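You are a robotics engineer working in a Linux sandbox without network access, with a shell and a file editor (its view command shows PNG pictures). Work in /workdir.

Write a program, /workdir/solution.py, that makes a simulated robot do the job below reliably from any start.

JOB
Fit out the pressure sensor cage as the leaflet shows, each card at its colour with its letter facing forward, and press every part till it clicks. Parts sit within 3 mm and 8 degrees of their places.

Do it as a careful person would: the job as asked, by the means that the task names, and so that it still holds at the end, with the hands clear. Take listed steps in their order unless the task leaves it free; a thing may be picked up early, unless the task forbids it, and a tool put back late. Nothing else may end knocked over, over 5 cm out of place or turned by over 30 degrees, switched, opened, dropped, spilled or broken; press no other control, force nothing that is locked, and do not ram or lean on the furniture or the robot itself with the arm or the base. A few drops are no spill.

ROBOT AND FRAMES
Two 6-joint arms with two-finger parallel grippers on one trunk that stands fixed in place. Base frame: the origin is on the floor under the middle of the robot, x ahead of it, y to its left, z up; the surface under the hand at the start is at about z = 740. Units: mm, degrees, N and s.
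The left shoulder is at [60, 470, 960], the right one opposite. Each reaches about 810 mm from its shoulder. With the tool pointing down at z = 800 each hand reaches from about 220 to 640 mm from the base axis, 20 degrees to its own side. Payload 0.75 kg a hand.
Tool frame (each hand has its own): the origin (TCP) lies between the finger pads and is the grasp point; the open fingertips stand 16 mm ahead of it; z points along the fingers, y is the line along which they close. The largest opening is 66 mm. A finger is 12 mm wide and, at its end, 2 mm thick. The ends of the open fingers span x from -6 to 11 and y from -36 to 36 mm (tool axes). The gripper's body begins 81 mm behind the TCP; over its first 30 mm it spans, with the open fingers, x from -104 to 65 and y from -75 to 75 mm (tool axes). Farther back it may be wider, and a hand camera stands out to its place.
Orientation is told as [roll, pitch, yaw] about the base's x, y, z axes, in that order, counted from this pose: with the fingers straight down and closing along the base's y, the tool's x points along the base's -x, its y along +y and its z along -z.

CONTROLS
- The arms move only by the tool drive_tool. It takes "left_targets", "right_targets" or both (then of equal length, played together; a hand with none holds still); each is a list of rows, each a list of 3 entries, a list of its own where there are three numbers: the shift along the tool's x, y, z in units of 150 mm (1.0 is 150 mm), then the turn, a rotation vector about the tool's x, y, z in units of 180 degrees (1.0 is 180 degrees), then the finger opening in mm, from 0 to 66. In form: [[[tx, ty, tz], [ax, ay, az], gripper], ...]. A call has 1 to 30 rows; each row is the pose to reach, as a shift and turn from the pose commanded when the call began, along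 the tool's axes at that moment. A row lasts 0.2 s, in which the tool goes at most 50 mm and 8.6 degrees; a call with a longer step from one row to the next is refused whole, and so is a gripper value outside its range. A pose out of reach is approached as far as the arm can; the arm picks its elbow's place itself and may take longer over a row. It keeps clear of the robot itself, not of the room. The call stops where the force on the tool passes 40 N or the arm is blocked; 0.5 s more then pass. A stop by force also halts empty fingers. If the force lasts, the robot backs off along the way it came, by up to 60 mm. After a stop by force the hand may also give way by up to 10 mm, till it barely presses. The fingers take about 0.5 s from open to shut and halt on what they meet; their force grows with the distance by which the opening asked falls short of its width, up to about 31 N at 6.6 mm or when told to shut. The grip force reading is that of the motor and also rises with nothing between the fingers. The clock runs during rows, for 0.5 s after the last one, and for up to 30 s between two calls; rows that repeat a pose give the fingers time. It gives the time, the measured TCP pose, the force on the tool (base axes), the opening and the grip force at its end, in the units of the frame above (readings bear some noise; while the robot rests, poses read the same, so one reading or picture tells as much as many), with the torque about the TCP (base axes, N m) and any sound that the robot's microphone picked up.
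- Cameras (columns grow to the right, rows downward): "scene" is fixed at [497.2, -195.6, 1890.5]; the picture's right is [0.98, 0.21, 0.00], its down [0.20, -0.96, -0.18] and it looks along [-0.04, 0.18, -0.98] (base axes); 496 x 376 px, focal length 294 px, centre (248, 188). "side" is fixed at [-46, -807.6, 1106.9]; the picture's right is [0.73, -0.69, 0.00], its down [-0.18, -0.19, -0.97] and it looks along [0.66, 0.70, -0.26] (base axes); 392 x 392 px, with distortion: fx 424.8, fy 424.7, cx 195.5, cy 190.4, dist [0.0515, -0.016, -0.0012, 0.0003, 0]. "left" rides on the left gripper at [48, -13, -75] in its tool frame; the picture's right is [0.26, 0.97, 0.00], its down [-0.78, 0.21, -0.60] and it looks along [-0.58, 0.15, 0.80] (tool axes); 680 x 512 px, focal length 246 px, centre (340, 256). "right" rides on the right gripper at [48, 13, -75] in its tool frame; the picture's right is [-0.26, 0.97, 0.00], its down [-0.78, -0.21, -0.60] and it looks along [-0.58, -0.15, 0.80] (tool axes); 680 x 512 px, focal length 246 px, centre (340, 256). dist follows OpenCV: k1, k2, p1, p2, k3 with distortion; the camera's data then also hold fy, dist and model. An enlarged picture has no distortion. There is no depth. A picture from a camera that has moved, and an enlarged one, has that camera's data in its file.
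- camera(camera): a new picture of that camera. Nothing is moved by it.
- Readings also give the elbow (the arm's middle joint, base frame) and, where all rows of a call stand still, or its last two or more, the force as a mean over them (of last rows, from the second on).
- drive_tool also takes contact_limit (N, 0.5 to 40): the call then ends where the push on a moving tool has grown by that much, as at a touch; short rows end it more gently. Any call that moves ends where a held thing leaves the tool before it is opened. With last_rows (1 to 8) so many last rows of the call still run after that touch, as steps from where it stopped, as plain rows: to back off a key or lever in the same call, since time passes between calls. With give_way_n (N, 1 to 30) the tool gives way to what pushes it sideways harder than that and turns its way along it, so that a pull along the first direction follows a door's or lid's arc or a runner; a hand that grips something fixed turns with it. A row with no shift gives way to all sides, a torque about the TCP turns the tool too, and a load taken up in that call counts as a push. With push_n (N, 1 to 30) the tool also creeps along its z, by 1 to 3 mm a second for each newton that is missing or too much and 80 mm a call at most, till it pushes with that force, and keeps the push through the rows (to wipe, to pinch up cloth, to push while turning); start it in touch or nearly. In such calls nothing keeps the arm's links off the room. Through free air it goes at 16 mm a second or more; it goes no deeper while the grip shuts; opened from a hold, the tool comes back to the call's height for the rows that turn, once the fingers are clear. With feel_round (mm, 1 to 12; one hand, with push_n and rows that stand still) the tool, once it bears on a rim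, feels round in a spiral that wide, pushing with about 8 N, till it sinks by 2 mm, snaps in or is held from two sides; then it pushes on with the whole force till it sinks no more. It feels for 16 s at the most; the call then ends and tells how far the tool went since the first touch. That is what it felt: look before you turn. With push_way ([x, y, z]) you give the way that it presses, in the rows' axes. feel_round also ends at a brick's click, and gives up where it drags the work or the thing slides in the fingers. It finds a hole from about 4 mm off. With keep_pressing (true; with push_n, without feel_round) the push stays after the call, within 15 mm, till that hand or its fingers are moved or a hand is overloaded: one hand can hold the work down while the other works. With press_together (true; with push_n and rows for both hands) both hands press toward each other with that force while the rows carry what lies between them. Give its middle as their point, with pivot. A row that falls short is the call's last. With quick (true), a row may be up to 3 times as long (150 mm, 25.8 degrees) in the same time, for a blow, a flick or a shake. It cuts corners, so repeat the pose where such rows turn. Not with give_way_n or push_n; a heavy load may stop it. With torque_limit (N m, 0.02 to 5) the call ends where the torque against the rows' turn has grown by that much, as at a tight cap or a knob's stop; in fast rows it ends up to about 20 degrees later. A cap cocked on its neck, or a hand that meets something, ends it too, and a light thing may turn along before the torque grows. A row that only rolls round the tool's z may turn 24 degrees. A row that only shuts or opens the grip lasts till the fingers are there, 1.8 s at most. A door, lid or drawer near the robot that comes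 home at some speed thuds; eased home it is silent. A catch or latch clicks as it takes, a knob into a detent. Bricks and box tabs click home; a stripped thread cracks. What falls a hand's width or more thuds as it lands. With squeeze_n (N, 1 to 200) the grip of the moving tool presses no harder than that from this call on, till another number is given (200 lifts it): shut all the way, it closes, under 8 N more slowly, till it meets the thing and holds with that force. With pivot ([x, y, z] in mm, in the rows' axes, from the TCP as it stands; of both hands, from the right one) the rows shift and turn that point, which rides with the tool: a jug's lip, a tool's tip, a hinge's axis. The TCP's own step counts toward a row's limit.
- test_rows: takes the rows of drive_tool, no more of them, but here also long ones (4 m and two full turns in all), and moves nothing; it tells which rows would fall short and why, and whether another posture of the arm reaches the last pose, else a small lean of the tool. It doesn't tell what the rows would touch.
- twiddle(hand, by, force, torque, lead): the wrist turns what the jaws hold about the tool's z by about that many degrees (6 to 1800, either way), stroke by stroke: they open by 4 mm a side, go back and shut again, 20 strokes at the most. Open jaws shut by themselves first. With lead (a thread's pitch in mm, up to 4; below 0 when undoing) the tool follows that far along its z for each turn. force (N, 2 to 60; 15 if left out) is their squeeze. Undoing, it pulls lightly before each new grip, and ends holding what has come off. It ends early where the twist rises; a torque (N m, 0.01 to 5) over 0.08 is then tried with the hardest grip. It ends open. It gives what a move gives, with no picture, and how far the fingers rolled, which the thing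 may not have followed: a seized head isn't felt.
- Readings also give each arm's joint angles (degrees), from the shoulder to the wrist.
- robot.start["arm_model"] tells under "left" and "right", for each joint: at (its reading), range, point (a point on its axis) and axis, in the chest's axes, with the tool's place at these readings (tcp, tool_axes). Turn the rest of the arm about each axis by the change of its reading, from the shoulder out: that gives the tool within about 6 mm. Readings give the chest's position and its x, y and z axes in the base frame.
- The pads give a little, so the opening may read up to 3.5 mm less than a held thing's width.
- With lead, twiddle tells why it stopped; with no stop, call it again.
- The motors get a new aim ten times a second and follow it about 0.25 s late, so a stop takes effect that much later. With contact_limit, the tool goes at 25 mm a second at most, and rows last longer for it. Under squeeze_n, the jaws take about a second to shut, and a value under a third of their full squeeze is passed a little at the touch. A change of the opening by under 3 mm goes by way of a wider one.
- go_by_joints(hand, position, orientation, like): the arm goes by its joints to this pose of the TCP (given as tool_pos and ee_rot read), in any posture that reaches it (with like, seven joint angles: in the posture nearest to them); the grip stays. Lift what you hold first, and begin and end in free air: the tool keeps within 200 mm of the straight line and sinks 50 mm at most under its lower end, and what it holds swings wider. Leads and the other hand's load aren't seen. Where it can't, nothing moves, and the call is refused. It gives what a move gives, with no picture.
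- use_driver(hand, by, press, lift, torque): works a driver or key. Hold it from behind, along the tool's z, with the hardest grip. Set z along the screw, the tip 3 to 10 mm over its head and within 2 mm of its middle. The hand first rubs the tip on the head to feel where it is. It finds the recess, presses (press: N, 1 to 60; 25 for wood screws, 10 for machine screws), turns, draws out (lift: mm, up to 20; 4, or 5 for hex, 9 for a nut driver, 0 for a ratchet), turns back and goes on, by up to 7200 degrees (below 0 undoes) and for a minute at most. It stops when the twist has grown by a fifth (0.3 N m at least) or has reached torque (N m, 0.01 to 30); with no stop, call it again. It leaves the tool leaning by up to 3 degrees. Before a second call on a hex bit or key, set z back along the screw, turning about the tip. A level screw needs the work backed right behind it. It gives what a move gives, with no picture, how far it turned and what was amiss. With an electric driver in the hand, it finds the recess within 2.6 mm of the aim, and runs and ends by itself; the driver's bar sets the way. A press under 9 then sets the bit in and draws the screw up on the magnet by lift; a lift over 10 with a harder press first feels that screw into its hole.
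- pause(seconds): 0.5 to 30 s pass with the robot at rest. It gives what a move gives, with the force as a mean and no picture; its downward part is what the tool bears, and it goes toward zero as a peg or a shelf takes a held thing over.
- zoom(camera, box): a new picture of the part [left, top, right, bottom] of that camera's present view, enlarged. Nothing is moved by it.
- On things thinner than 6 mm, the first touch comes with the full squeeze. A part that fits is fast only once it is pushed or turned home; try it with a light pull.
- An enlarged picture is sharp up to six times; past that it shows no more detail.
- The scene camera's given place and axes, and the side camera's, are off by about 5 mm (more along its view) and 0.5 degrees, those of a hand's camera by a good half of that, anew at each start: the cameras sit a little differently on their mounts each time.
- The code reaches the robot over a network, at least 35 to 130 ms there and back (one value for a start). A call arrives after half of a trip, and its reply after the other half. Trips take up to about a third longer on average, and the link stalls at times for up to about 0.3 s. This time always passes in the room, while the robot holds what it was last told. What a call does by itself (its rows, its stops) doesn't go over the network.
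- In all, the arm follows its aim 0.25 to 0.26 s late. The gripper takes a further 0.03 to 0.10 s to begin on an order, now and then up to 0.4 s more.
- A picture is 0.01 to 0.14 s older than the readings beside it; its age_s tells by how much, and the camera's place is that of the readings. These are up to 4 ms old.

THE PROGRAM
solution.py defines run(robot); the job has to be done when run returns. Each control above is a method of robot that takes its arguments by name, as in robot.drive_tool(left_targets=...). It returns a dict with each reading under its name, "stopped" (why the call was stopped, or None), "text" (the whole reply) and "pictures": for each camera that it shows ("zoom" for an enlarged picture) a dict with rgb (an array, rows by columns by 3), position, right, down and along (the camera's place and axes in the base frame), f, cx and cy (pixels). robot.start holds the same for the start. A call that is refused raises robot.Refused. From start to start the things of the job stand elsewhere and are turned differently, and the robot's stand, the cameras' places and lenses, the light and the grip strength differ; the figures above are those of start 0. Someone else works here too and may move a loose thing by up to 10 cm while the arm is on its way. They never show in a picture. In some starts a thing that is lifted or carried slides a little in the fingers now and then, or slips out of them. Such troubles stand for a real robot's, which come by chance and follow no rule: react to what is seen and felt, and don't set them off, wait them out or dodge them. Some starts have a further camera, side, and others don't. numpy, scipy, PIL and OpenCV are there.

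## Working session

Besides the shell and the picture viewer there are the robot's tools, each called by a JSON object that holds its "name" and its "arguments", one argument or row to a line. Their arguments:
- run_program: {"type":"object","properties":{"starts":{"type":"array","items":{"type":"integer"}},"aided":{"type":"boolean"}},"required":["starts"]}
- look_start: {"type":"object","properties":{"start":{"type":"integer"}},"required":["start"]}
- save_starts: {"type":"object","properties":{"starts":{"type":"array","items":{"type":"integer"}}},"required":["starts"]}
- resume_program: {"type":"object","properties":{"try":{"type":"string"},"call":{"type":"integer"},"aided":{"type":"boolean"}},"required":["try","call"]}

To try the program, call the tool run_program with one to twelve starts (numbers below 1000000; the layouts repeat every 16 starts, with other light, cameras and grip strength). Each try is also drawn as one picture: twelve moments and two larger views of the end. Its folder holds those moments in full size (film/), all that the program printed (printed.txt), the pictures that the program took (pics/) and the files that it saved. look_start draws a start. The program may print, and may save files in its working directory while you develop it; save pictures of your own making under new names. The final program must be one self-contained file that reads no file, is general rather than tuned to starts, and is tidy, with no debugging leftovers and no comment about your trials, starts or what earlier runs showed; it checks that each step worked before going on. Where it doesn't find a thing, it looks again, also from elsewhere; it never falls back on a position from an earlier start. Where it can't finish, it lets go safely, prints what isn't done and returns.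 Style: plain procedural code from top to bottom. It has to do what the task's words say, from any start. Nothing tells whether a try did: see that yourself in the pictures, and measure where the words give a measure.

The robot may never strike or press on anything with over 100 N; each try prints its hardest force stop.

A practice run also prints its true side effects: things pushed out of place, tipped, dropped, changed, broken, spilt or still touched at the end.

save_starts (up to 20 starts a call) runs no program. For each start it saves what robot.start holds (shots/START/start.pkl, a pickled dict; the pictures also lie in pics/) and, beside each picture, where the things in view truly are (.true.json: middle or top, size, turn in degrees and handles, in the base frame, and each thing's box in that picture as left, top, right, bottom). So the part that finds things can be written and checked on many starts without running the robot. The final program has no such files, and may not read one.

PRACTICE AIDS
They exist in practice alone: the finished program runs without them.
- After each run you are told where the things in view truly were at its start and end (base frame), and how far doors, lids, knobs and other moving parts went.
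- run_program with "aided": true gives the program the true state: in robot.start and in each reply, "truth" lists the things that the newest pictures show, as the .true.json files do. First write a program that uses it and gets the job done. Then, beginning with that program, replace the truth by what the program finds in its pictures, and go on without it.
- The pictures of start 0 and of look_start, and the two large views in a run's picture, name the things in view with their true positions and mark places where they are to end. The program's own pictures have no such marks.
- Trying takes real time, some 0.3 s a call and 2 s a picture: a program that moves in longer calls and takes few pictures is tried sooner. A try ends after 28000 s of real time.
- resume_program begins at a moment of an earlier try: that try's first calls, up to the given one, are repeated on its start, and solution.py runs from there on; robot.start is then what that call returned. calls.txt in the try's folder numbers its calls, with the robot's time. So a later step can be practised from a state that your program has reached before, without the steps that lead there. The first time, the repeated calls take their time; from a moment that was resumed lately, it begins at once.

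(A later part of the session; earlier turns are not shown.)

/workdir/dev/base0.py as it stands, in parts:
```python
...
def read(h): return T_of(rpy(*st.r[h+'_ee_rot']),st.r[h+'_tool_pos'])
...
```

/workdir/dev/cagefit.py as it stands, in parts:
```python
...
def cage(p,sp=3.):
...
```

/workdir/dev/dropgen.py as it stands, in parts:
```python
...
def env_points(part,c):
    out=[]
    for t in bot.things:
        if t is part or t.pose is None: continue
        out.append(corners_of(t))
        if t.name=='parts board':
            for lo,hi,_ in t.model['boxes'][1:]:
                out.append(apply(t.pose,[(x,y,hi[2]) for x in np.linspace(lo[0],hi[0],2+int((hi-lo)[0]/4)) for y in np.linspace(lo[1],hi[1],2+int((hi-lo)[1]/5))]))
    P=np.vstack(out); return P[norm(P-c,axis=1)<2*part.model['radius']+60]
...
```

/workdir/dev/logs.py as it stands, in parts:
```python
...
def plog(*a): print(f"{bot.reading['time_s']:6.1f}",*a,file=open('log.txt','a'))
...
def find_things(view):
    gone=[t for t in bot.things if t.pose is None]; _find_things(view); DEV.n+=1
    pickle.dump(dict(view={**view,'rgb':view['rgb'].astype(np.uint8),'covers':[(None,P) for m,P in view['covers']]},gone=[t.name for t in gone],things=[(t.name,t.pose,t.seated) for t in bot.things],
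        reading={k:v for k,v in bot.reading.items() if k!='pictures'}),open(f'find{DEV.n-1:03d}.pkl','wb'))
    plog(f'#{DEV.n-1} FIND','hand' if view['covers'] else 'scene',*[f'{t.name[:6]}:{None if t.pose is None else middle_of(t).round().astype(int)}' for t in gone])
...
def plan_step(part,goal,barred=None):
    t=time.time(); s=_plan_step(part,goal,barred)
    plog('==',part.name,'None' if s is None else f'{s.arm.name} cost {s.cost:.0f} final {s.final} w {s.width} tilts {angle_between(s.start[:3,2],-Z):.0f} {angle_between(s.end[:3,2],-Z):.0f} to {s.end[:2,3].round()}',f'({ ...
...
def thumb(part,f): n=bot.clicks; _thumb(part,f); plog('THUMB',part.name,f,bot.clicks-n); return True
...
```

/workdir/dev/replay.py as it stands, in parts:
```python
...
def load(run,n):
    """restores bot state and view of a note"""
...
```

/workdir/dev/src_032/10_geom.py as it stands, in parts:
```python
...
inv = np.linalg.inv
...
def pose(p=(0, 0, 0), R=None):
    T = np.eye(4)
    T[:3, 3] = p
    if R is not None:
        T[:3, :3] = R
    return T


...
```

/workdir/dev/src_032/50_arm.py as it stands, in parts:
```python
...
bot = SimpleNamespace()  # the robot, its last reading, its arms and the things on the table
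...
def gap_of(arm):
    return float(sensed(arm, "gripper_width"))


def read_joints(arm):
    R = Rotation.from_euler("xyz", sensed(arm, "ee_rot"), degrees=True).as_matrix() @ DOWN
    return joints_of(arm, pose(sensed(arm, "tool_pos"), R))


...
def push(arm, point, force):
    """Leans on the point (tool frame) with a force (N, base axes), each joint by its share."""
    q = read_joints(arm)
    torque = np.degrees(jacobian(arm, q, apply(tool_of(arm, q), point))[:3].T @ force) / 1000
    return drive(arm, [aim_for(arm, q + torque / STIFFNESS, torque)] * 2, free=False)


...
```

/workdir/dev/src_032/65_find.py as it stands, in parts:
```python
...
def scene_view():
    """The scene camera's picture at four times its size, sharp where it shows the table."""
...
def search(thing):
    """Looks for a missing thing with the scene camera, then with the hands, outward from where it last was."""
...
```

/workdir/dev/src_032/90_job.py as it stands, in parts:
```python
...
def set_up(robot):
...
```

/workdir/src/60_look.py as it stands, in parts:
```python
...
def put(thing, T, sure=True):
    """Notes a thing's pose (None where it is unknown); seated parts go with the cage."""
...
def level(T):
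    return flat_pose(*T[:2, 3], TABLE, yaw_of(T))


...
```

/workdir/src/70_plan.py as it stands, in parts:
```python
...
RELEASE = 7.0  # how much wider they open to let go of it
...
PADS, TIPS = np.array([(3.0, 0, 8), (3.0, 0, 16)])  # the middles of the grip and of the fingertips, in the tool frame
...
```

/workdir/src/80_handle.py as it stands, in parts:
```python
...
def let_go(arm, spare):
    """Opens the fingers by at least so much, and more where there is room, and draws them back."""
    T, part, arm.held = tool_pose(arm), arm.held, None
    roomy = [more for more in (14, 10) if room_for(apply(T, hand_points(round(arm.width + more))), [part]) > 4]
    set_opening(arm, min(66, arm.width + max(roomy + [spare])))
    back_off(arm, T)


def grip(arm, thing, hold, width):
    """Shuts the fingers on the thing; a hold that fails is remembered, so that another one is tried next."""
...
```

```bash
cd /workdir && cat dev/logs.py; python - <<'E'
import glob,re
# the drive in which each snap was heard, per part
import collections
rows=collections.defaultdict(list)
for run in sorted(glob.glob('runs/03[0-4]_start*')):
    L=open(run+'/log.txt').read().split('\n'); cur=''
    for i,l in enumerate(L):
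        m=re.search(r'== (.*?) (left|right) cost',l)
        if m: cur=m[1]
        if 'heard: snap' in l:
            nx=next(x for x in L[i+1:] if x[7:].startswith('    .') and 'RESYNC' not in x)
            rows[cur.split()[0] if 'card' not in cur or 'filter' in cur else ('black' if 'black' in cur else 'card')].append(re.search(r'(\w+/\w+)',nx)[1])
for k,v in rows.items(): print(k,collections.Counter(v))
E
```

```text
import pickle,time,os,traceback
np.set_printoptions(precision=2,suppress=True,linewidth=200)
def plog(*a): print(f"{bot.reading['time_s']:6.1f}",*a,file=open('log.txt','a'))
DEV=SimpleNamespace(view=None,fit=None,rim=None,n=0,real=time.time())
_ask=ask
def ask(control,**kw):
    r=_ask(control,**kw)
    extra=[l for l in r['text'].split('\n') if l.startswith(('heard','stopped')) or 'out of reach' in l]
    if extra: plog('  !',control,*[e[:110] for e in extra])
    return r
_drive=drive
def drive(arm,aims,free=True,**kw):
    a0,q0=arm.aim,read_joints(arm)
    try: return _drive(arm,aims,free,**kw)
    finally:
        pickle.dump((arm.name,a0,q0,np.array(aims),arm.aim,read_joints(arm),sensed(arm,'wrist_force'),free,arm.held is not None,__import__('sys')._getframe(1).f_code.co_name),open('joints.pkl','ab'))
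        q=read_joints(arm); more=''
        if DEV.rim is not None and arm.held is not None:
            m=miss_of(arm,DEV.rim,arm.hold[:3,3]); r=unit((DEV.rim[:3,3]-arm.shoulder)*(1,1,0))
            more=f'miss {np.array([m@r,m@np.cross(Z,r),m[2],turn_of(tool_pose(arm)@inv(DEV.rim))[2]])}'
        import sys
        f=sys._getframe(1); names=[]
        while f and len(names)<2: names.append(f.f_code.co_name); f=f.f_back
        plog('    .',arm.name[0],'/'.join(names),len(aims),tool_pose(arm)[:3,3].round(1),'F',sensed(arm,'wrist_force'),'w',gap_of(arm),more,*(['sag',(arm.aim-q-arm.slack).round(1)] if free and names[1] in('travel','back_off') else []))
def note(*a):
    try: _note(*a)
    except Exception as e: plog('LOGERR',repr(e))
def _note(kind,thing,T,share,was):
    view=DEV.view; d=np.r_[T[:3,3]-was[:3,3],turn_of(T@inv(was))]
    pickle.dump(dict(kind=kind,name=thing.name,rgb=view['rgb'].astype(np.uint8),f=view['f'],c=view['c'],cam=view['pose'],T=T,was=was,t=bot.reading['time_s'],
        covers=[(None,P) for m,P in view['covers']],things={t.name:t.pose for t in bot.things}),open(f'note{DEV.n:03d}.pkl','wb'))
    plog(f'#{DEV.n}',kind,thing.name,f'share {share:.2f} moved',d.round(1),'at',T[:3,3].round(1),'up',T[2,2].round(2)); DEV.n+=1
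_hand_view=hand_view
def hand_view(*a): DEV.view=_hand_view(*a); return DEV.view
_fit_pose=fit_pose
def fit_pose(*a,**k): r=_fit_pose(*a,**k); DEV.shares.append(r.share); DEV.fits.append(r); return r
DEV.fits=[]
DEV.shares=[]
_look_at=look_at
def look_at(arm,thing,span=12,view=None):
    was=thing.pose; DEV.fits=[]; ok=_look_at(arm,thing,span,view); DEV.view=view or DEV.view; fit=likeliest(DEV.fits)
    note('look' if len(DEV.fits)==1 else f'look({DEV.fits[0].share:.2f})',thing,fit.pose,fit.share,was); return ok
_look_at_held=look_at_held
def look_at_held(arm,view=None):
    was=tool_pose(arm)@arm.hold; DEV.shares=[]; ok=_look_at_held(arm,view); DEV.view=view or DEV.view
    note('held' if DEV.shares[0]>.8 else f'held({DEV.shares[0]:.2f})',arm.held,tool_pose(arm)@arm.hold,max(DEV.shares),was); return ok
_recognise=recognise
def recognise(view,thing,spot,span):
    r=_recognise(view,thing,spot,span)
    if __import__('sys')._getframe(1).f_code.co_name=='inspect': note('inspect',thing,r.pose,r.share,r.pose if thing.pose is None else thing.pose)
    elif r.share>.45: plog('    . find',thing.name,f'{r.share:.2f}',r.pose[:3,3].round(),round(r.pose[2,2],1))
    DEV.fits=[]
    return r
_recognise_fallen=recognise_fallen
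def recognise_fallen(view,thing,spot,span):
    r=_recognise_fallen(view,thing,spot,span); DEV.view=view; note('fallen',thing,r.pose,r.share,r.pose if thing.pose is None else thing.pose); DEV.fits=[]; return r
_inspect=inspect
def inspect(thing,spot):
    _inspect(thing,spot); plog('  INSPECTED',thing.name,None if thing.pose is None else (middle_of(thing).round(),thing.pose[2,:3].round(2)))
_find_things=find_things
def find_things(view):
    gone=[t for t in bot.things if t.pose is None]; _find_things(view); DEV.n+=1
    pickle.dump(dict(view={**view,'rgb':view['rgb'].astype(np.uint8),'covers':[(None,P) for m,P in view['covers']]},gone=[t.name for t in gone],things=[(t.name,t.pose,t.seated) for t in bot.things],
        reading={k:v for k,v in bot.reading.items() if k!='pictures'}),open(f'find{DEV.n-1:03d}.pkl','wb'))
    plog(f'#{DEV.n-1} FIND','hand' if view['covers'] else 'scene',*[f'{t.name[:6]}:{None if t.pose is None else middle_of(t).round().astype(int)}' for t in gone])
_add_sight=add_sight
def add_sight(arm,thing,T,information):
    note('sight',thing,T,DEV.fits[-1].share,thing.pose)
    r=_add_sight(arm,thing,T,information); plog('    . sight',arm.name,thing.name,np.round(r,1)); DEV.misfit=r
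    pickle.dump(dict(sights=arm.sights,shoulder=arm.shoulder,links=arm.links,mount=arm.mount,error=arm.error),open(f'sights_{arm.name}.pkl','wb')); return r
_calibrate=calibrate
def calibrate(arm,board): r=_calibrate(arm,board); plog('calib',arm.name,r,len(arm.sights),round(DEV.misfit,1),arm.error[:6]); return r
_plan_step=plan_step
def plan_step(part,goal,barred=None):
    t=time.time(); s=_plan_step(part,goal,barred)
    plog('==',part.name,'None' if s is None else f'{s.arm.name} cost {s.cost:.0f} final {s.final} w {s.width} tilts {angle_between(s.start[:3,2],-Z):.0f} {angle_between(s.end[:3,2],-Z):.0f} to {s.end[:2,3].round()}',f'({time.time()-t:.0f}s, real {time.time()-DEV.real:.0f})'); return s
_enter=enter
def enter(arm,rim,reach):
    DEV.rim=rim; DEV.rub=''; r=_enter(arm,rim,reach); m=miss_of(arm,rim,arm.hold[:3,3]); d=unit((rim[:3,3]-arm.shoulder)*(1,1,0))
    plog('  TRY',arm.held.name[:6],'IN' if r else '--',DEV.rub,np.array([m@d,m@np.cross(Z,d),m[2]]).round(1)); return r
_rub=rub
def rub(*a): DEV.rub='rub'; return _rub(*a)
_finish_seat=finish_seat
def finish_seat(arm): part=arm.held; DEV.rim=None; _finish_seat(arm); plog('SEATED' if part.seated else 'NOT SEATED',part.name)
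_thumb=thumb
def thumb(part,f): n=bot.clicks; _thumb(part,f); plog('THUMB',part.name,f,bot.clicks-n); return True
_drag=drag
def drag(part): a=part.last; plog('DRAG',part.name); _drag(part); plog('DRAGGED',(part.last-a).round())
_measure_mount=measure_mount
def measure_mount(arm,pic): r=_measure_mount(arm,pic); plog('mount',arm.name,r,(arm.mount-MOUNT[arm.name])[:3,3]); return r
_lift_out=lift_out
def lift_out(*a): plog('  LIFT OUT'); _lift_out(*a)
_learn_sag=learn_sag
def learn_sag(arm):
    a=arm.aim; _learn_sag(arm)
    if np.abs(a-arm.aim).max()>.05: plog('    . RESYNC',arm.name,(a-arm.aim).round(2))
_Trouble=Trouble
class Trouble(_Trouble):
    def __init__(s,m): DEV.rim=None; plog('TROUBLE',m); super().__init__(m)
card Counter({'push/press_home': 136})
black Counter({'push/press_home': 32, 'push/thumb': 1})
lock Counter({'push/press_home': 32, 'push/thumb': 3, 'dip/enter': 2, 'move/approach': 2, 'rub/rub': 1})
filter Counter({'push/press_home': 83, 'rub/rub': 34, 'dip/enter': 10})
terminal Counter({'push/press_home': 28, 'dip/enter': 3})
fuse Counter({'push/press_home': 29, 'push/thumb': 1})
```

```bash
cd /workdir && ls dev; grep -l "sights_" dev/*.py; cat dev/build.sh; head -5 runs/034_start101/calls.txt; awk '$0 ~ /50[0-9]\.[0-9]/' runs/034_start101/calls.txt | cut -c1-150 | head
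```

```text
armdata.pkl
armdata.py
armfit.py
bartest.py
bartest2.py
base0.py
bodyfit.py
build.sh
cage.pkl
cagefit.py
cagetest.py
calibtest.py
covertest.py
dead.py
dropgen.py
drops.pkl
ed.py
ev.sh
exp1.py
exp10.py
exp11.py
exp2.py
exp3.py
exp4.py
exp5.py
exp6.py
exp7.py
exp8.py
exp9.py
falltest.py
findtest.py
fing.py
fitfinger.py
heights.py
held.pkl
held2.pkl
heldtest.py
lib.py
logs.py
m.png
m1.png
m2.png
mock.py
mont.py
mounts.pkl
notes.py
ortho.py
parfit.py
partfit.py
plantest.py
rect.py
replay.py
scenes.png
shape.py
short.py
src_028
src_032
t1.py
t2.py
t3.py
dev/cagetest.py
dev/logs.py
#!/bin/bash
# usage: dev/build.sh [extra files...]  -> solution.py = src/* + extras
cd /workdir
cat src/[0-9]*.py "$@" > solution.py
python -m py_compile solution.py && wc -l solution.py
1 3.2 s drive_tool
2 5.7 s drive_tool
3 5.8 s camera
4 5.9 s zoom
5 6.0 s zoom
344 500.1 s drive_tool
345 501.0 s drive_tool
346 502.0 s drive_tool
347 503.4 s drive_tool
```

```bash
cd /workdir && cat dev/exp7.py; cat dev/exp6.py | head -60; cat src/60_look.py
```

```text
def resume(robot, side, force):
    first=pickle.load(open('/workdir/shots/8/start.pkl','rb'))
    bot.robot,bot.reading,bot.latches=robot,robot.start,0
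    bot.arms=[new_arm(n,{**first,**{k:v for k,v in robot.start.items() if k!='arm_model'}}) for n in ('left','right')]
    bot.things=[]; arm=bot.arms[side]; arm.opening=0
    q=read_joints(arm); foot=np.array([0,0,60.])
    torque=np.degrees(jacobian(arm,q,apply(tool_of(arm,q),foot))[:3].T@(-force*Z))/1000
    arm.aim=aim_for(arm,q+torque/STIFFNESS,torque)
    return arm
def run(robot):
    arm=resume(robot,1,1)
    foot=inv(tool_pose(arm))[:3,:3]@np.array([5,0,-31.]); tip=np.array([3,0,16.])
    push(arm,foot,-4*Z); push(arm,foot,0*Z); T=tool_pose(arm); out=[]
    def say(a): out.append(f'{a}:{tool_pose(arm)[2,3]:.1f}/{sensed(arm,"wrist_force")[2]:.0f}/{bot.latches}')
    for how,f in [('g',24),('t',24),('g',16),('t',18),('g',30),('t',30),('g',24),('t',24),('g',24),('t',24),('t',18),('t',24)]:
        out.clear(); push(arm,foot,-2*Z); say('start')
        if how=='g':
            push(arm,foot,-f*Z); say('p'); push(arm,foot,-2*Z); say('r')
        set_opening(arm,33); say('open'); move(arm,pose(26*Z)@T,speed=60)
        if how=='t':
            set_opening(arm,6); move(arm,pose(22*Z)@T,speed=60)
            for k in range(4):
                if dip(arm,tip,4)<1: break
            say('touch'); push(arm,tip,-f*Z); say('p'); push(arm,tip,0*Z); move(arm,pose(26*Z)@T,speed=40); set_opening(arm,37)
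        say('END')
        move(arm,pose(-2*Z)@T,speed=50); settle(arm,pose(-2*Z)@T,PADS,1,1,3); set_opening(arm,0,rows=4); say('grip')
        for g in range(2,30,3):
            if bot.latches<1: break
            push(arm,foot,g*Z)
        say(f'pull{g-3}'); move(arm,pose(2*Z)@T,speed=30,free=False)
        print(how,f,*out)
        if bot.latches>0: break
    set_opening(arm,33); move(arm,pose(40*Z)@T,speed=60)

def fit_in(arm, part, place, width):
    def above(height):
        return bot.cage.pose @ pose(height * Z) @ place @ inv(arm.hold)
    def state():
        m=miss_of(arm, above(part.depth), foot); r=unit((above(0)[:3,3]-arm.shoulder)*(1,1,0))
        return np.array([m@r, m@np.cross(Z,r), m[2], turn_of(tool_pose(arm)@inv(above(0)))[2]])
    travel(arm, within_reach(arm, above(part.depth + 12)))
    look_at_held(arm)
    look_at(arm, bot.cage)
    foot = arm.hold[:3, 3]
    entered=0
    for attempt in range(16):
        move(arm, above(part.depth + 2.5), speed=60, rest=0)
        n=0
        for n in range(4):
            a=state()
            if norm(a[:2])<0.9 and 0.3<a[2]<5 and (part.name!='lock bar' or abs(a[3])<.3): break
            nudge(arm, above(part.depth + 2.5), foot)
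        a=state()
        nudge(arm, above(part.depth - 2.5), foot, free=False); b=state()
        push(arm, foot, -5*Z); c=state()
        ok=c[2]<-2.5
        plog('  TRY',part.name[:6],n,a,b,c,'IN' if ok else '--'); STAT.append((part.name,arm.name,n,a,b,c))
        entered+=ok
        if ok and (entered>=3 or attempt>9 or 'snap' in bot.reading['text']): break
    if ok:
        if c[2]+part.depth>7: move(arm, above(3), speed=40, free=False)
        for force in (6, 9, 12, 15, 18, 22):
            if "snap" in bot.reading["text"]: break
            push(arm, foot, -force * Z)
            plog("  pushed", force, state()+(0,0,part.depth,0), sensed(arm,'wrist_force'))
        push(arm, foot, 0 * Z)
        look_at_held(arm)
    part.pose, part.seated = bot.cage.pose @ place, True
    let_go(arm, width)
    look_at(arm, part)
STAT=[]
def put_down(arm,part,place,width):
    goal=place@inv(arm.hold)
    travel(arm,within_reach(arm,pose(14*Z)@goal)); look_at_held(arm); goal=place@inv(arm.hold)
    move(arm,pose(4*Z)@goal,speed=60); move(arm,pose(-3*Z)@goal,speed=30,free=False)
    part.pose=tool_pose(arm)@arm.hold; plog('put',part.pose[:3,3],sensed(arm,'wrist_force'))
    part.pose=pose((part.pose[:3,3]-place[:3,3])*(1,1,0))@place
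    let_go(arm,width); look_at(arm,part)
def use(arm):
    for other in bot.arms:
        if other is not arm: park(other)
def run(robot):
    bot.robot=robot; bot.reading=robot.start
    bot.arms=[new_arm(h,robot.start) for h in('left','right')]
    bot.cage=new_thing('cage',cage_model(),'grey'); bot.parts=new_parts(); bot.boards=[new_thing('board',board_model(s),'board',side=s) for s in(1,-1)]
    bot.things=[bot.cage]+bot.boards+bot.parts; bot.leaflet=None
    for arm in bot.arms: plog('mount',measure_mount(arm,robot.start['pictures'][arm.name]),arm.mount[:3,3])
    for arm in bot.arms: park(arm)
    find_things(scene_view())
    for t in [bot.cage]+bot.boards: new_stay(t,3)
    L,R=bot.arms
    for arm,b in zip(bot.arms,bot.boards):
        calibrate(arm,b); plog('calib',len(arm.sights),arm.error); park(arm)


# ---------------------------------------------------------------- looking with a hand

ERROR_SPREAD = np.r_[[2.0] * 6, [5] * 3, [0.5] * 3, [3] * 3, [1] * 3]
BEST_VIEW = unit((-0.27, 0, 0.96))  # from a hand's camera, just past the fingertips


def middle_of(thing, T=None):
    return apply(thing.pose if T is None else T, thing.model["bounds"].mean(0))


def corners_of(thing):
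    return apply(thing.pose, thing.model["corners"])


def put(thing, T, sure=True):
    """Notes a thing's pose (None where it is unknown); seated parts go with the cage."""
    thing.pose, thing.sure = T, sure and T is not None
    if T is not None:
        thing.last = middle_of(thing)
    for part in bot.parts if thing is bot.cage else ():
        if part.seated:
            part.pose = None if T is None else T @ part.seat


def zoom_on(camera, lens, points, margin):
    """An enlarged view of the points (base frame) and of margin mm round them."""
    seen = apply(inv(lens["pose"]), points)
    pixels = lens["size"] / 2 + lens["f"] * seen[:, :2] / np.maximum(seen[:, 2:], 20)
    border = margin * lens["f"] / max(np.median(seen[:, 2]), 20)
    low, high = np.clip([pixels.min(0) - border, pixels.max(0) + border], 0, lens["size"])
    half = lens["size"] * np.clip(np.max((high - low) / lens["size"]), 1 / 6, 1) / 2
    centre = np.clip((low + high) / 2, half, lens["size"] - half)
    box = [int(round(edge)) for edge in np.r_[centre - half, centre + half]]
    reply = ask("camera", camera=camera) if half[0] > 0.45 * lens["size"][0] else ask("zoom", camera=camera, box=box)
    return {**make_view(reply["pictures"].get("zoom") or reply["pictures"][camera]), "pose": lens["pose"], "covers": []}


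def hand_view(arm, points, margin):
    view = zoom_on(arm.name, {**LENS, "pose": tool_pose(arm) @ arm.mount}, points, margin)
    view["covers"] = [(finger_model(round(gap_of(arm))), inv(arm.mount))]
    return view


def covers_of(view, thing, T):
    """What may hide the thing at T in the view, as models with their poses in the camera's frame."""
    size = norm(np.ptp(thing.model["bounds"], axis=0)) / 2
    near = [t for t in bot.things if t is not thing and t.pose is not None
            and distances(t.model, apply(inv(t.pose), [middle_of(thing, T)]))[0] < size + 110]
    return view["covers"] + [(t.model, inv(view["pose"]) @ t.pose) for t in near]


def spread_of(R, shifts, turns):
    """The covariance of a pose with these deviations along and about the axes that R takes it to."""
    both = np.kron(np.eye(2), R[:3, :3])
    return both.T @ np.diag(np.r_[shifts, turns] ** 2) @ both


def refine(view, thing, T, reach, height, lean):
    """Fits the thing from the pose T, whose height (mm) and lean (degrees) are known that well."""
    start, spread = inv(view["pose"]) @ T, spread_of(T, (15, 15, height), (lean, lean, 10))
    fit = fit_pose(view, thing.model, start, start, spread, reach, covers_of(view, thing, T))
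    fit.pose = view["pose"] @ fit.pose
    return fit


def fit_resting(view, thing, guesses, span, height=2.0, lean=0.7):
    """Fits a thing that rests like one of the guesses, up to span mm from it."""
    grain = np.clip(span / 25, 0.7, 2.5)
    found = search_pose(view, thing.model, guesses, span, covers_of(view, thing, guesses[0]), grain)
    return refine(view, thing, (found + guesses)[0], 2.5 * grain + 1.5, height, lean)


def turned(thing, T, yaws):
    """The pose turned about the upright through the thing's middle."""
    middle = middle_of(thing, T)
    return [flat_pose(*middle, yaw) @ pose(-middle) @ T for yaw in yaws]


def measure_mount(arm, picture):
    """Finds how the camera sits on the hand from the open fingertips in its picture."""
    view, given = make_view(picture), inv(MOUNT[arm.name])
    spread = np.diag([2.5, 2.5, 3, 0.2, 0.2, 0.2]) ** 2
    starts = [given @ pose(d) for d in product(range(-9, 10, 3), range(-9, 10, 3), range(-8, 9, 4))]
    fit = max((fit_pose(view, tip_model(), T, given, spread, 2.5) for T in starts), key=lambda fit: fit.share)
    if fit.share > 0.8:
        arm.mount = inv(fit.pose)
    return fit.share > 0.8


def adjoint(T):
    """Takes a small shift and turn from the frame T to the frame that T is given in."""
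    R = T[:3, :3]
    return np.block([[R, np.radians(np.cross(T[:3, 3], R.T).T)], [np.zeros((3, 3)), R]])


def add_sight(arm, thing, T, information):
    """Notes where a big flat thing stood in the hand's picture, and corrects the arm's error by all such notes.

    Gives the worst disagreement among them, in standard deviations.
    """
    seen = inv(tool_pose(arm)) @ T
    covariance = adjoint(seen) @ inv(information + 1e-5 * np.eye(6)) @ adjoint(seen).T + np.diag([0.6] * 3 + [0.15] * 3) ** 2
    arm.sights.append((read_joints(arm), seen, np.linalg.cholesky(inv(covariance)).T, thing.stay))
    stays = list({id(sight[3]): sight[3] for sight in arm.sights}.values())

    def residuals(x):
        places = {id(stay): place for stay, place in zip(stays, x[18:].reshape(-1, 3))}
        misses = [x[:18] / ERROR_SPREAD] + [(places[id(stay)] - stay.place) / stay.doubt for stay in stays]
        for q, seen, whiten, stay in arm.sights:
            x0, y0, yaw = places[id(stay)]
            misses.append(whiten @ to_six(inv(true_tool(arm, q, x[:18])) @ flat_pose(x0, y0, TABLE, yaw) @ inv(seen)))
        return np.concatenate(misses)

    rough = least_squares(residuals, np.concatenate([arm.error] + [stay.place for stay in stays]), method="lm")
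    solution = least_squares(residuals, rough.x, loss="soft_l1", f_scale=2, max_nfev=10)
    arm.error = solution.x[:18]
    put(thing, tool_pose(arm) @ seen)
    return np.abs(solution.fun[18:]).max()


def new_stay(thing, doubt):
    """Begins a time in which the thing stands still, at a place known to within the doubt (mm)."""
    thing.stay = SimpleNamespace(place=np.r_[thing.pose[:2, 3], yaw_of(thing.pose)], doubt=doubt * np.array([1, 1, 0.15]))


def level(T):
    return flat_pose(*T[:2, 3], TABLE, yaw_of(T))


def tilted(heading, tilt, roll):
    """Tool axes: leaning by the tilt toward the heading, with the camera turned by the roll from behind."""
    return about(2, heading) @ about(1, -tilt) @ about(2, roll) @ DOWN


def heading_to(arm, point):
    return np.degrees(np.arctan2(*(point - arm.shoulder)[1::-1]))


def viewpoint(arm, point, distance, tilt, roll):
    """A tool pose whose camera has the point in good view, leaning more where the arm is too short."""
    for lean in range(tilt, 60, 5):
        R = tilted(heading_to(arm, point), lean, roll * np.sign(arm.shoulder[1]))
        T = pose(point - R @ (arm.mount[:3, 3] + distance * BEST_VIEW), R)
        if span_of(arm, T) < SPAN - 8:
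            break
    T = within_reach(arm, T)
    cramped = distance < 400 and room_for(apply(T, carried_points(arm, 66))) < 25
    return viewpoint(arm, point, distance + 30, tilt, roll) if cramped else T


def calibrate(arm, board):
    """Learns the arm's error by looking at its board and at the cage in several postures; tells whether the looks agree."""
    arm.sights, arm.error, misfit = [], np.zeros(18), np.inf
    board = bot.cage if board.pose is None else board
    for thing, distance, tilt, roll in ((board, 370, 5, 0), (board, 330, 25, -60), (board, 330, 15, 75),
                                        (bot.cage, 300, 15, 110), (bot.cage, 270, 10, 45), (bot.cage, 300, 35, -20)):
        travel(arm, viewpoint(arm, thing.pose[:3, 3], distance, tilt, roll))
        margin, span, height, lean = (20, 25, 5, 1.5) if len(arm.sights) > 2 else (45, 50, 15, 4)
        view = hand_view(arm, corners_of(thing), margin)
        guesses = turned(thing, level(thing.pose), (0, -3, 3, -6, 6))
        fit = fit_resting(view, thing, guesses, span, height, lean)
        if fit.share > 0.6:
            misfit = add_sight(arm, thing, fit.pose, fit.information)
    return len(arm.sights) > 4 and misfit < 5
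```

```bash
cd /workdir && cat > dev/resume.py <<'E'

def restore(robot, run, t, seated):
    """State of an earlier logged try at time t."""
    import glob
    d=f'/workdir/runs/{run}/'
    first=pickle.load(open('/workdir/shots/8/start.pkl','rb'))
    start={**first,**{k:v for k,v in robot.start.items() if k!='arm_model'}}
    set_up(SimpleNamespace(start=start)); bot.robot=robot
    for arm in bot.arms:
        s=pickle.load(open(d+f'sights_{arm.name}.pkl','rb'))
        arm.shoulder,arm.links,arm.mount,arm.error,arm.sights=s['shoulder'],s['links'],s['mount'],s['error'],s['sights']
        arm.aim=read_joints(arm)+arm.sag; arm.opening=float(np.clip(round(gap_of(arm)),3,66))
    notes=[pickle.load(open(f,'rb')) for f in sorted(glob.glob(d+'note*.pkl'))]
    bot.home=next(n['things']['cage'] for n in notes if n['things']['cage'] is not None)
    n=[n for n in notes if n['t']<=t][-1]
    for p in bot.parts[:seated]: p.seated=True
    for p in bot.parts: 
        if not p.seated: put(p,n['things'][p.name],sure=False)
    put(bot.cage,n['things']['cage'] if n['name']!='cage' else n['T'])
    bot.clicks=seated; bot.work=level(bot.cage.pose)
    b=n['things']['parts board']
    find_things(scene_view())
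def truth(*names):
    r=bot.robot.camera(camera='scene')
    return {t['name']:t for t in r['truth']}
E
cat > dev/exp12.py <<'E'

def run(robot):
    restore(robot,'034_start101',504,6)
    T=truth(); pickle.dump(T,open('truth.pkl','wb'))
    for k,v in T.items():
        if 'card' in k or 'bar' in k: plog('TRUTH',k,{a:b for a,b in v.items() if a not in('box','name')})
    bar=bot.bar; arm=bot.arms[1]
    def barz():
        v=next(v for k,v in truth().items() if 'bar' in k); return {a:b for a,b in v.items() if a in('middle','turn','top','lean')}
    for f in (5,8,12,16,22,30,8,5,12,36):
        n,p=bot.clicks,bot.pops
        thumb(bar,f); plog('RESULT',f,bot.clicks-n,bot.pops-p,barz())
        if bot.clicks-n>bot.pops-p:
            step=plan_step(bar,bot.cage.pose@bar.seat); bar.seated=False
            grip(step.arm,bar,inv(bar.pose)@step.start,step.width); a=step.arm
            for g in (4,8,12):
                if bot.clicks-n>bot.pops-p: push(a,PADS,g*Z)
            push(a,PADS,0*Z); let_go(a,RELEASE); bar.seated=True; plog('UNDONE',bot.pops-p,barz())
E
dev/build.sh dev/logs.py dev/resume.py dev/exp12.py
```

```text
2214 solution.py
```

{"name": "resume_program", "arguments": {
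  "try": "034_start101",
  "call": 347,
  "aided": true
}}

```text
start 101: the program ran to its end; ended at 921 s after 273 calls; force stops 0; side effects: none; picture: runs/035_start101/film.png
truly, at the start (base frame, mm): sensor cage middle [585.0, -53.0, 766.0], turned -89.0 degrees; red sensor card middle [588.0, 320.0, 785.0], turned -90.0 degrees; yellow sensor card middle [588.0, 220.0, 785.0], turned -90.0 degrees; green sensor card middle [588.0, 370.0, 785.0], turned -90.0 degrees; blue sensor card middle [588.0, 270.0, 785.0], turned -90.0 degrees; black controller card middle [611.0, 167.0, 781.0], turned -93.0 degrees; lock bar middle [715.0, -412.0, 764.0], turned -26.0 degrees; line filter middle [428.0, -264.0, 757.0], turned -179.0 degrees; line filter middle [482.0, -241.0, 765.0], turned -149.0 degrees; line filter middle [489.0, -339.0, 765.0], turned 143.0 degrees; line filter middle [598.0, -532.0, 757.0], turned -175.0 degrees; terminal block middle [581.0, -361.0, 766.0], turned 169.0 degrees; fuse carrier middle [549.0, -466.0, 765.0], turned 141.0 degrees; parts board middle [585.0, -349.0, 753.0], turned -90.0 degrees; parts board middle [578.0, 270.0, 750.0], turned -90.0 degrees
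truly, at the end (base frame, mm): sensor cage middle [333.0, -30.0, 766.0], turned -97.0 degrees; red sensor card middle [348.0, 39.0, 791.0], turned -97.0 degrees; yellow sensor card middle [344.0, 7.0, 791.0], turned -97.0 degrees; green sensor card middle [339.0, -26.0, 791.0], turned -97.0 degrees; blue sensor card middle [335.0, -59.0, 792.0], turned -97.0 degrees; black controller card middle [330.0, -96.0, 788.0], turned -98.0 degrees; lock bar middle [315.0, -27.0, 799.0], turned -97.0 degrees; line filter middle [428.0, -264.0, 757.0], turned -179.0 degrees; line filter middle [482.0, -241.0, 765.0], turned -149.0 degrees; line filter middle [489.0, -339.0, 765.0], turned 143.0 degrees; line filter middle [598.0, -532.0, 757.0], turned -175.0 degrees; terminal block middle [581.0, -361.0, 766.0], turned 169.0 degrees; fuse carrier middle [549.0, -466.0, 765.0], turned 141.0 degrees; parts board middle [578.0, 270.0, 750.0], turned -90.0 degrees; parts board middle [585.0, -349.0, 753.0], turned -90.0 degrees
```

```bash
cd /workdir; ls runs | tail -3; grep -E "TRUTH|RESULT|UNDONE|heard|TROUBLE|push/thumb" runs/035_start101/log.txt | sed -E 's/ +/ /g' | cut -c1-200; cat runs/035_start101/printed.txt
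```

```text
034_start111
034_start114
035_start101
 503.4 TRUTH red sensor card {'centre': [348.0, 40.0, 791.0], 'size': [18.0, 68.0, 74.0], 'yaw': -97.0, 'tilt': 0, 'foot_top_z': [754.0, 828.0]}
 503.4 TRUTH yellow sensor card {'centre': [344.0, 7.0, 791.0], 'size': [18.0, 68.0, 74.0], 'yaw': -97.0, 'tilt': 1, 'foot_top_z': [754.0, 828.0]}
 503.4 TRUTH green sensor card {'centre': [340.0, -25.0, 791.0], 'size': [18.0, 68.0, 74.0], 'yaw': -97.0, 'tilt': 1, 'foot_top_z': [754.0, 828.0]}
 503.4 TRUTH blue sensor card {'centre': [335.0, -58.0, 792.0], 'size': [18.0, 68.0, 74.0], 'yaw': -98.0, 'tilt': 1, 'foot_top_z': [754.0, 829.0]}
 503.4 TRUTH black controller card {'centre': [330.0, -95.0, 788.0], 'size': [26.0, 68.0, 66.0], 'yaw': -98.0, 'tilt': 2, 'foot_top_z': [754.0, 822.0]}
 503.4 TRUTH lock bar {'centre': [315.0, -27.0, 798.0], 'size': [208.0, 14.0, 34.0], 'yaw': -97.0, 'tilt': 1, 'foot_top_z': [780.0, 815.0]}
 520.6 ! drive_tool heard: snap
 521.5 . l push/thumb 2 [322. -41.3 829.6] F [ 0.2 -2.2 7.2] w 2.2 
 522.5 . l push/thumb 2 [321.9 -41.4 829.7] F [ 2.1 -5.8 2.8] w 2.2 
 522.5 ! drive_tool heard: pop
 523.8 RESULT 5 1 1 {}
 528.3 ! drive_tool heard: snap
 530.4 . l push/thumb 2 [322. -41.1 829.7] F [ 0.8 -2.1 14.6] w 2.2 
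 531.3 . l push/thumb 2 [321.8 -41.2 829.8] F [ 0.5 -3.2 3.5] w 2.2 
 532.7 RESULT 8 1 0 {}
 556.3 ! drive_tool heard: pop
 560.5 UNDONE 1 {}
 574.9 ! drive_tool heard: snap
 575.9 . l push/thumb 2 [322.1 -39.9 829.4] F [ 0.2 -0.9 16.3] w 2.3 
 576.8 . l push/thumb 2 [322. -40.1 829.5] F [ 1.2 -0.2 1.3] w 2.2 
 578.2 RESULT 12 1 0 {}
 600.0 ! drive_tool heard: pop
 604.2 UNDONE 1 {}
 618.6 ! drive_tool heard: snap
 619.6 . l push/thumb 2 [322.2 -41. 829.4] F [ 1. -1.7 20.5] w 2.2 
 620.5 . l push/thumb 2 [322. -41.2 829.6] F [ 0.3 -2.3 3.2] w 2.1 
 621.9 RESULT 16 1 0 {}
 642.8 ! drive_tool heard: pop
 647.2 UNDONE 1 {}
 662.2 ! drive_tool heard: snap
 663.4 . l push/thumb 2 [322.5 -39.7 829.5] F [ 3. -7.2 27.9] w 1.9 
 664.5 . l push/thumb 2 [322.1 -39.8 829.7] F [0. 0. 2.3] w 1.9 
 665.9 RESULT 22 1 0 {}
 687.4 ! drive_tool heard: pop
 691.8 UNDONE 1 {}
 708.2 ! drive_tool heard: snap
 709.4 . l push/thumb 2 [321.5 -38.8 829.2] F [ 2.4 -7.6 39.6] w 2.3 
 710.5 . l push/thumb 2 [321.1 -38.9 829.6] F [ 0.8 -0.4 1.5] w 2.3 
 711.9 RESULT 30 1 0 {}
 733.0 ! drive_tool heard: pop
 737.4 UNDONE 1 {}
 755.7 ! drive_tool heard: snap
 756.7 . l push/thumb 2 [322.4 -40.9 829.5] F [ 1.3 -4.1 11.1] w 2.3 
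 757.6 . l push/thumb 2 [322.8 -40.5 829.8] F [-0.3 1.1 0.5] w 2.3 
 759.0 RESULT 8 1 0 {}
 781.5 ! drive_tool heard: pop
 786.5 UNDONE 1 {}
 800.9 ! drive_tool heard: snap
 801.9 . l push/thumb 2 [322.8 -41.6 829.5] F [ 0.9 -0.4 9.7] w 2.3 
 802.8 . l push/thumb 2 [322.7 -41.7 829.6] F [ 1.1 -1.8 1.6] w 2.3 
 804.2 RESULT 5 1 0 {}
 826.1 ! drive_tool heard: pop
 830.5 UNDONE 1 {}
 846.4 ! drive_tool heard: snap
 847.3 . l push/thumb 2 [322.7 -42.6 829.6] F [ 2.5 -4.6 16.7] w 2.3 
 848.3 . l push/thumb 2 [322.5 -42.7 829.7] F [ 1.8 -3. 2.7] w 2.3 
 849.6 RESULT 12 1 0 {}
 870.1 ! drive_tool heard: pop
 874.8 UNDONE 1 {}
 891.0 ! drive_tool heard: snap
 892.3 . l push/thumb 2 [321.4 -39.8 829.4] F [ 0.6 -2.3 39.8] w 1.8 
 893.5 . l push/thumb 2 [321.9 -41.7 833.8] F [-2.6 4. 0.6] w 2.2 
 894.8 RESULT 36 1 0 {}
 916.1 ! drive_tool heard: pop
 920.5 UNDONE 1 {}
```

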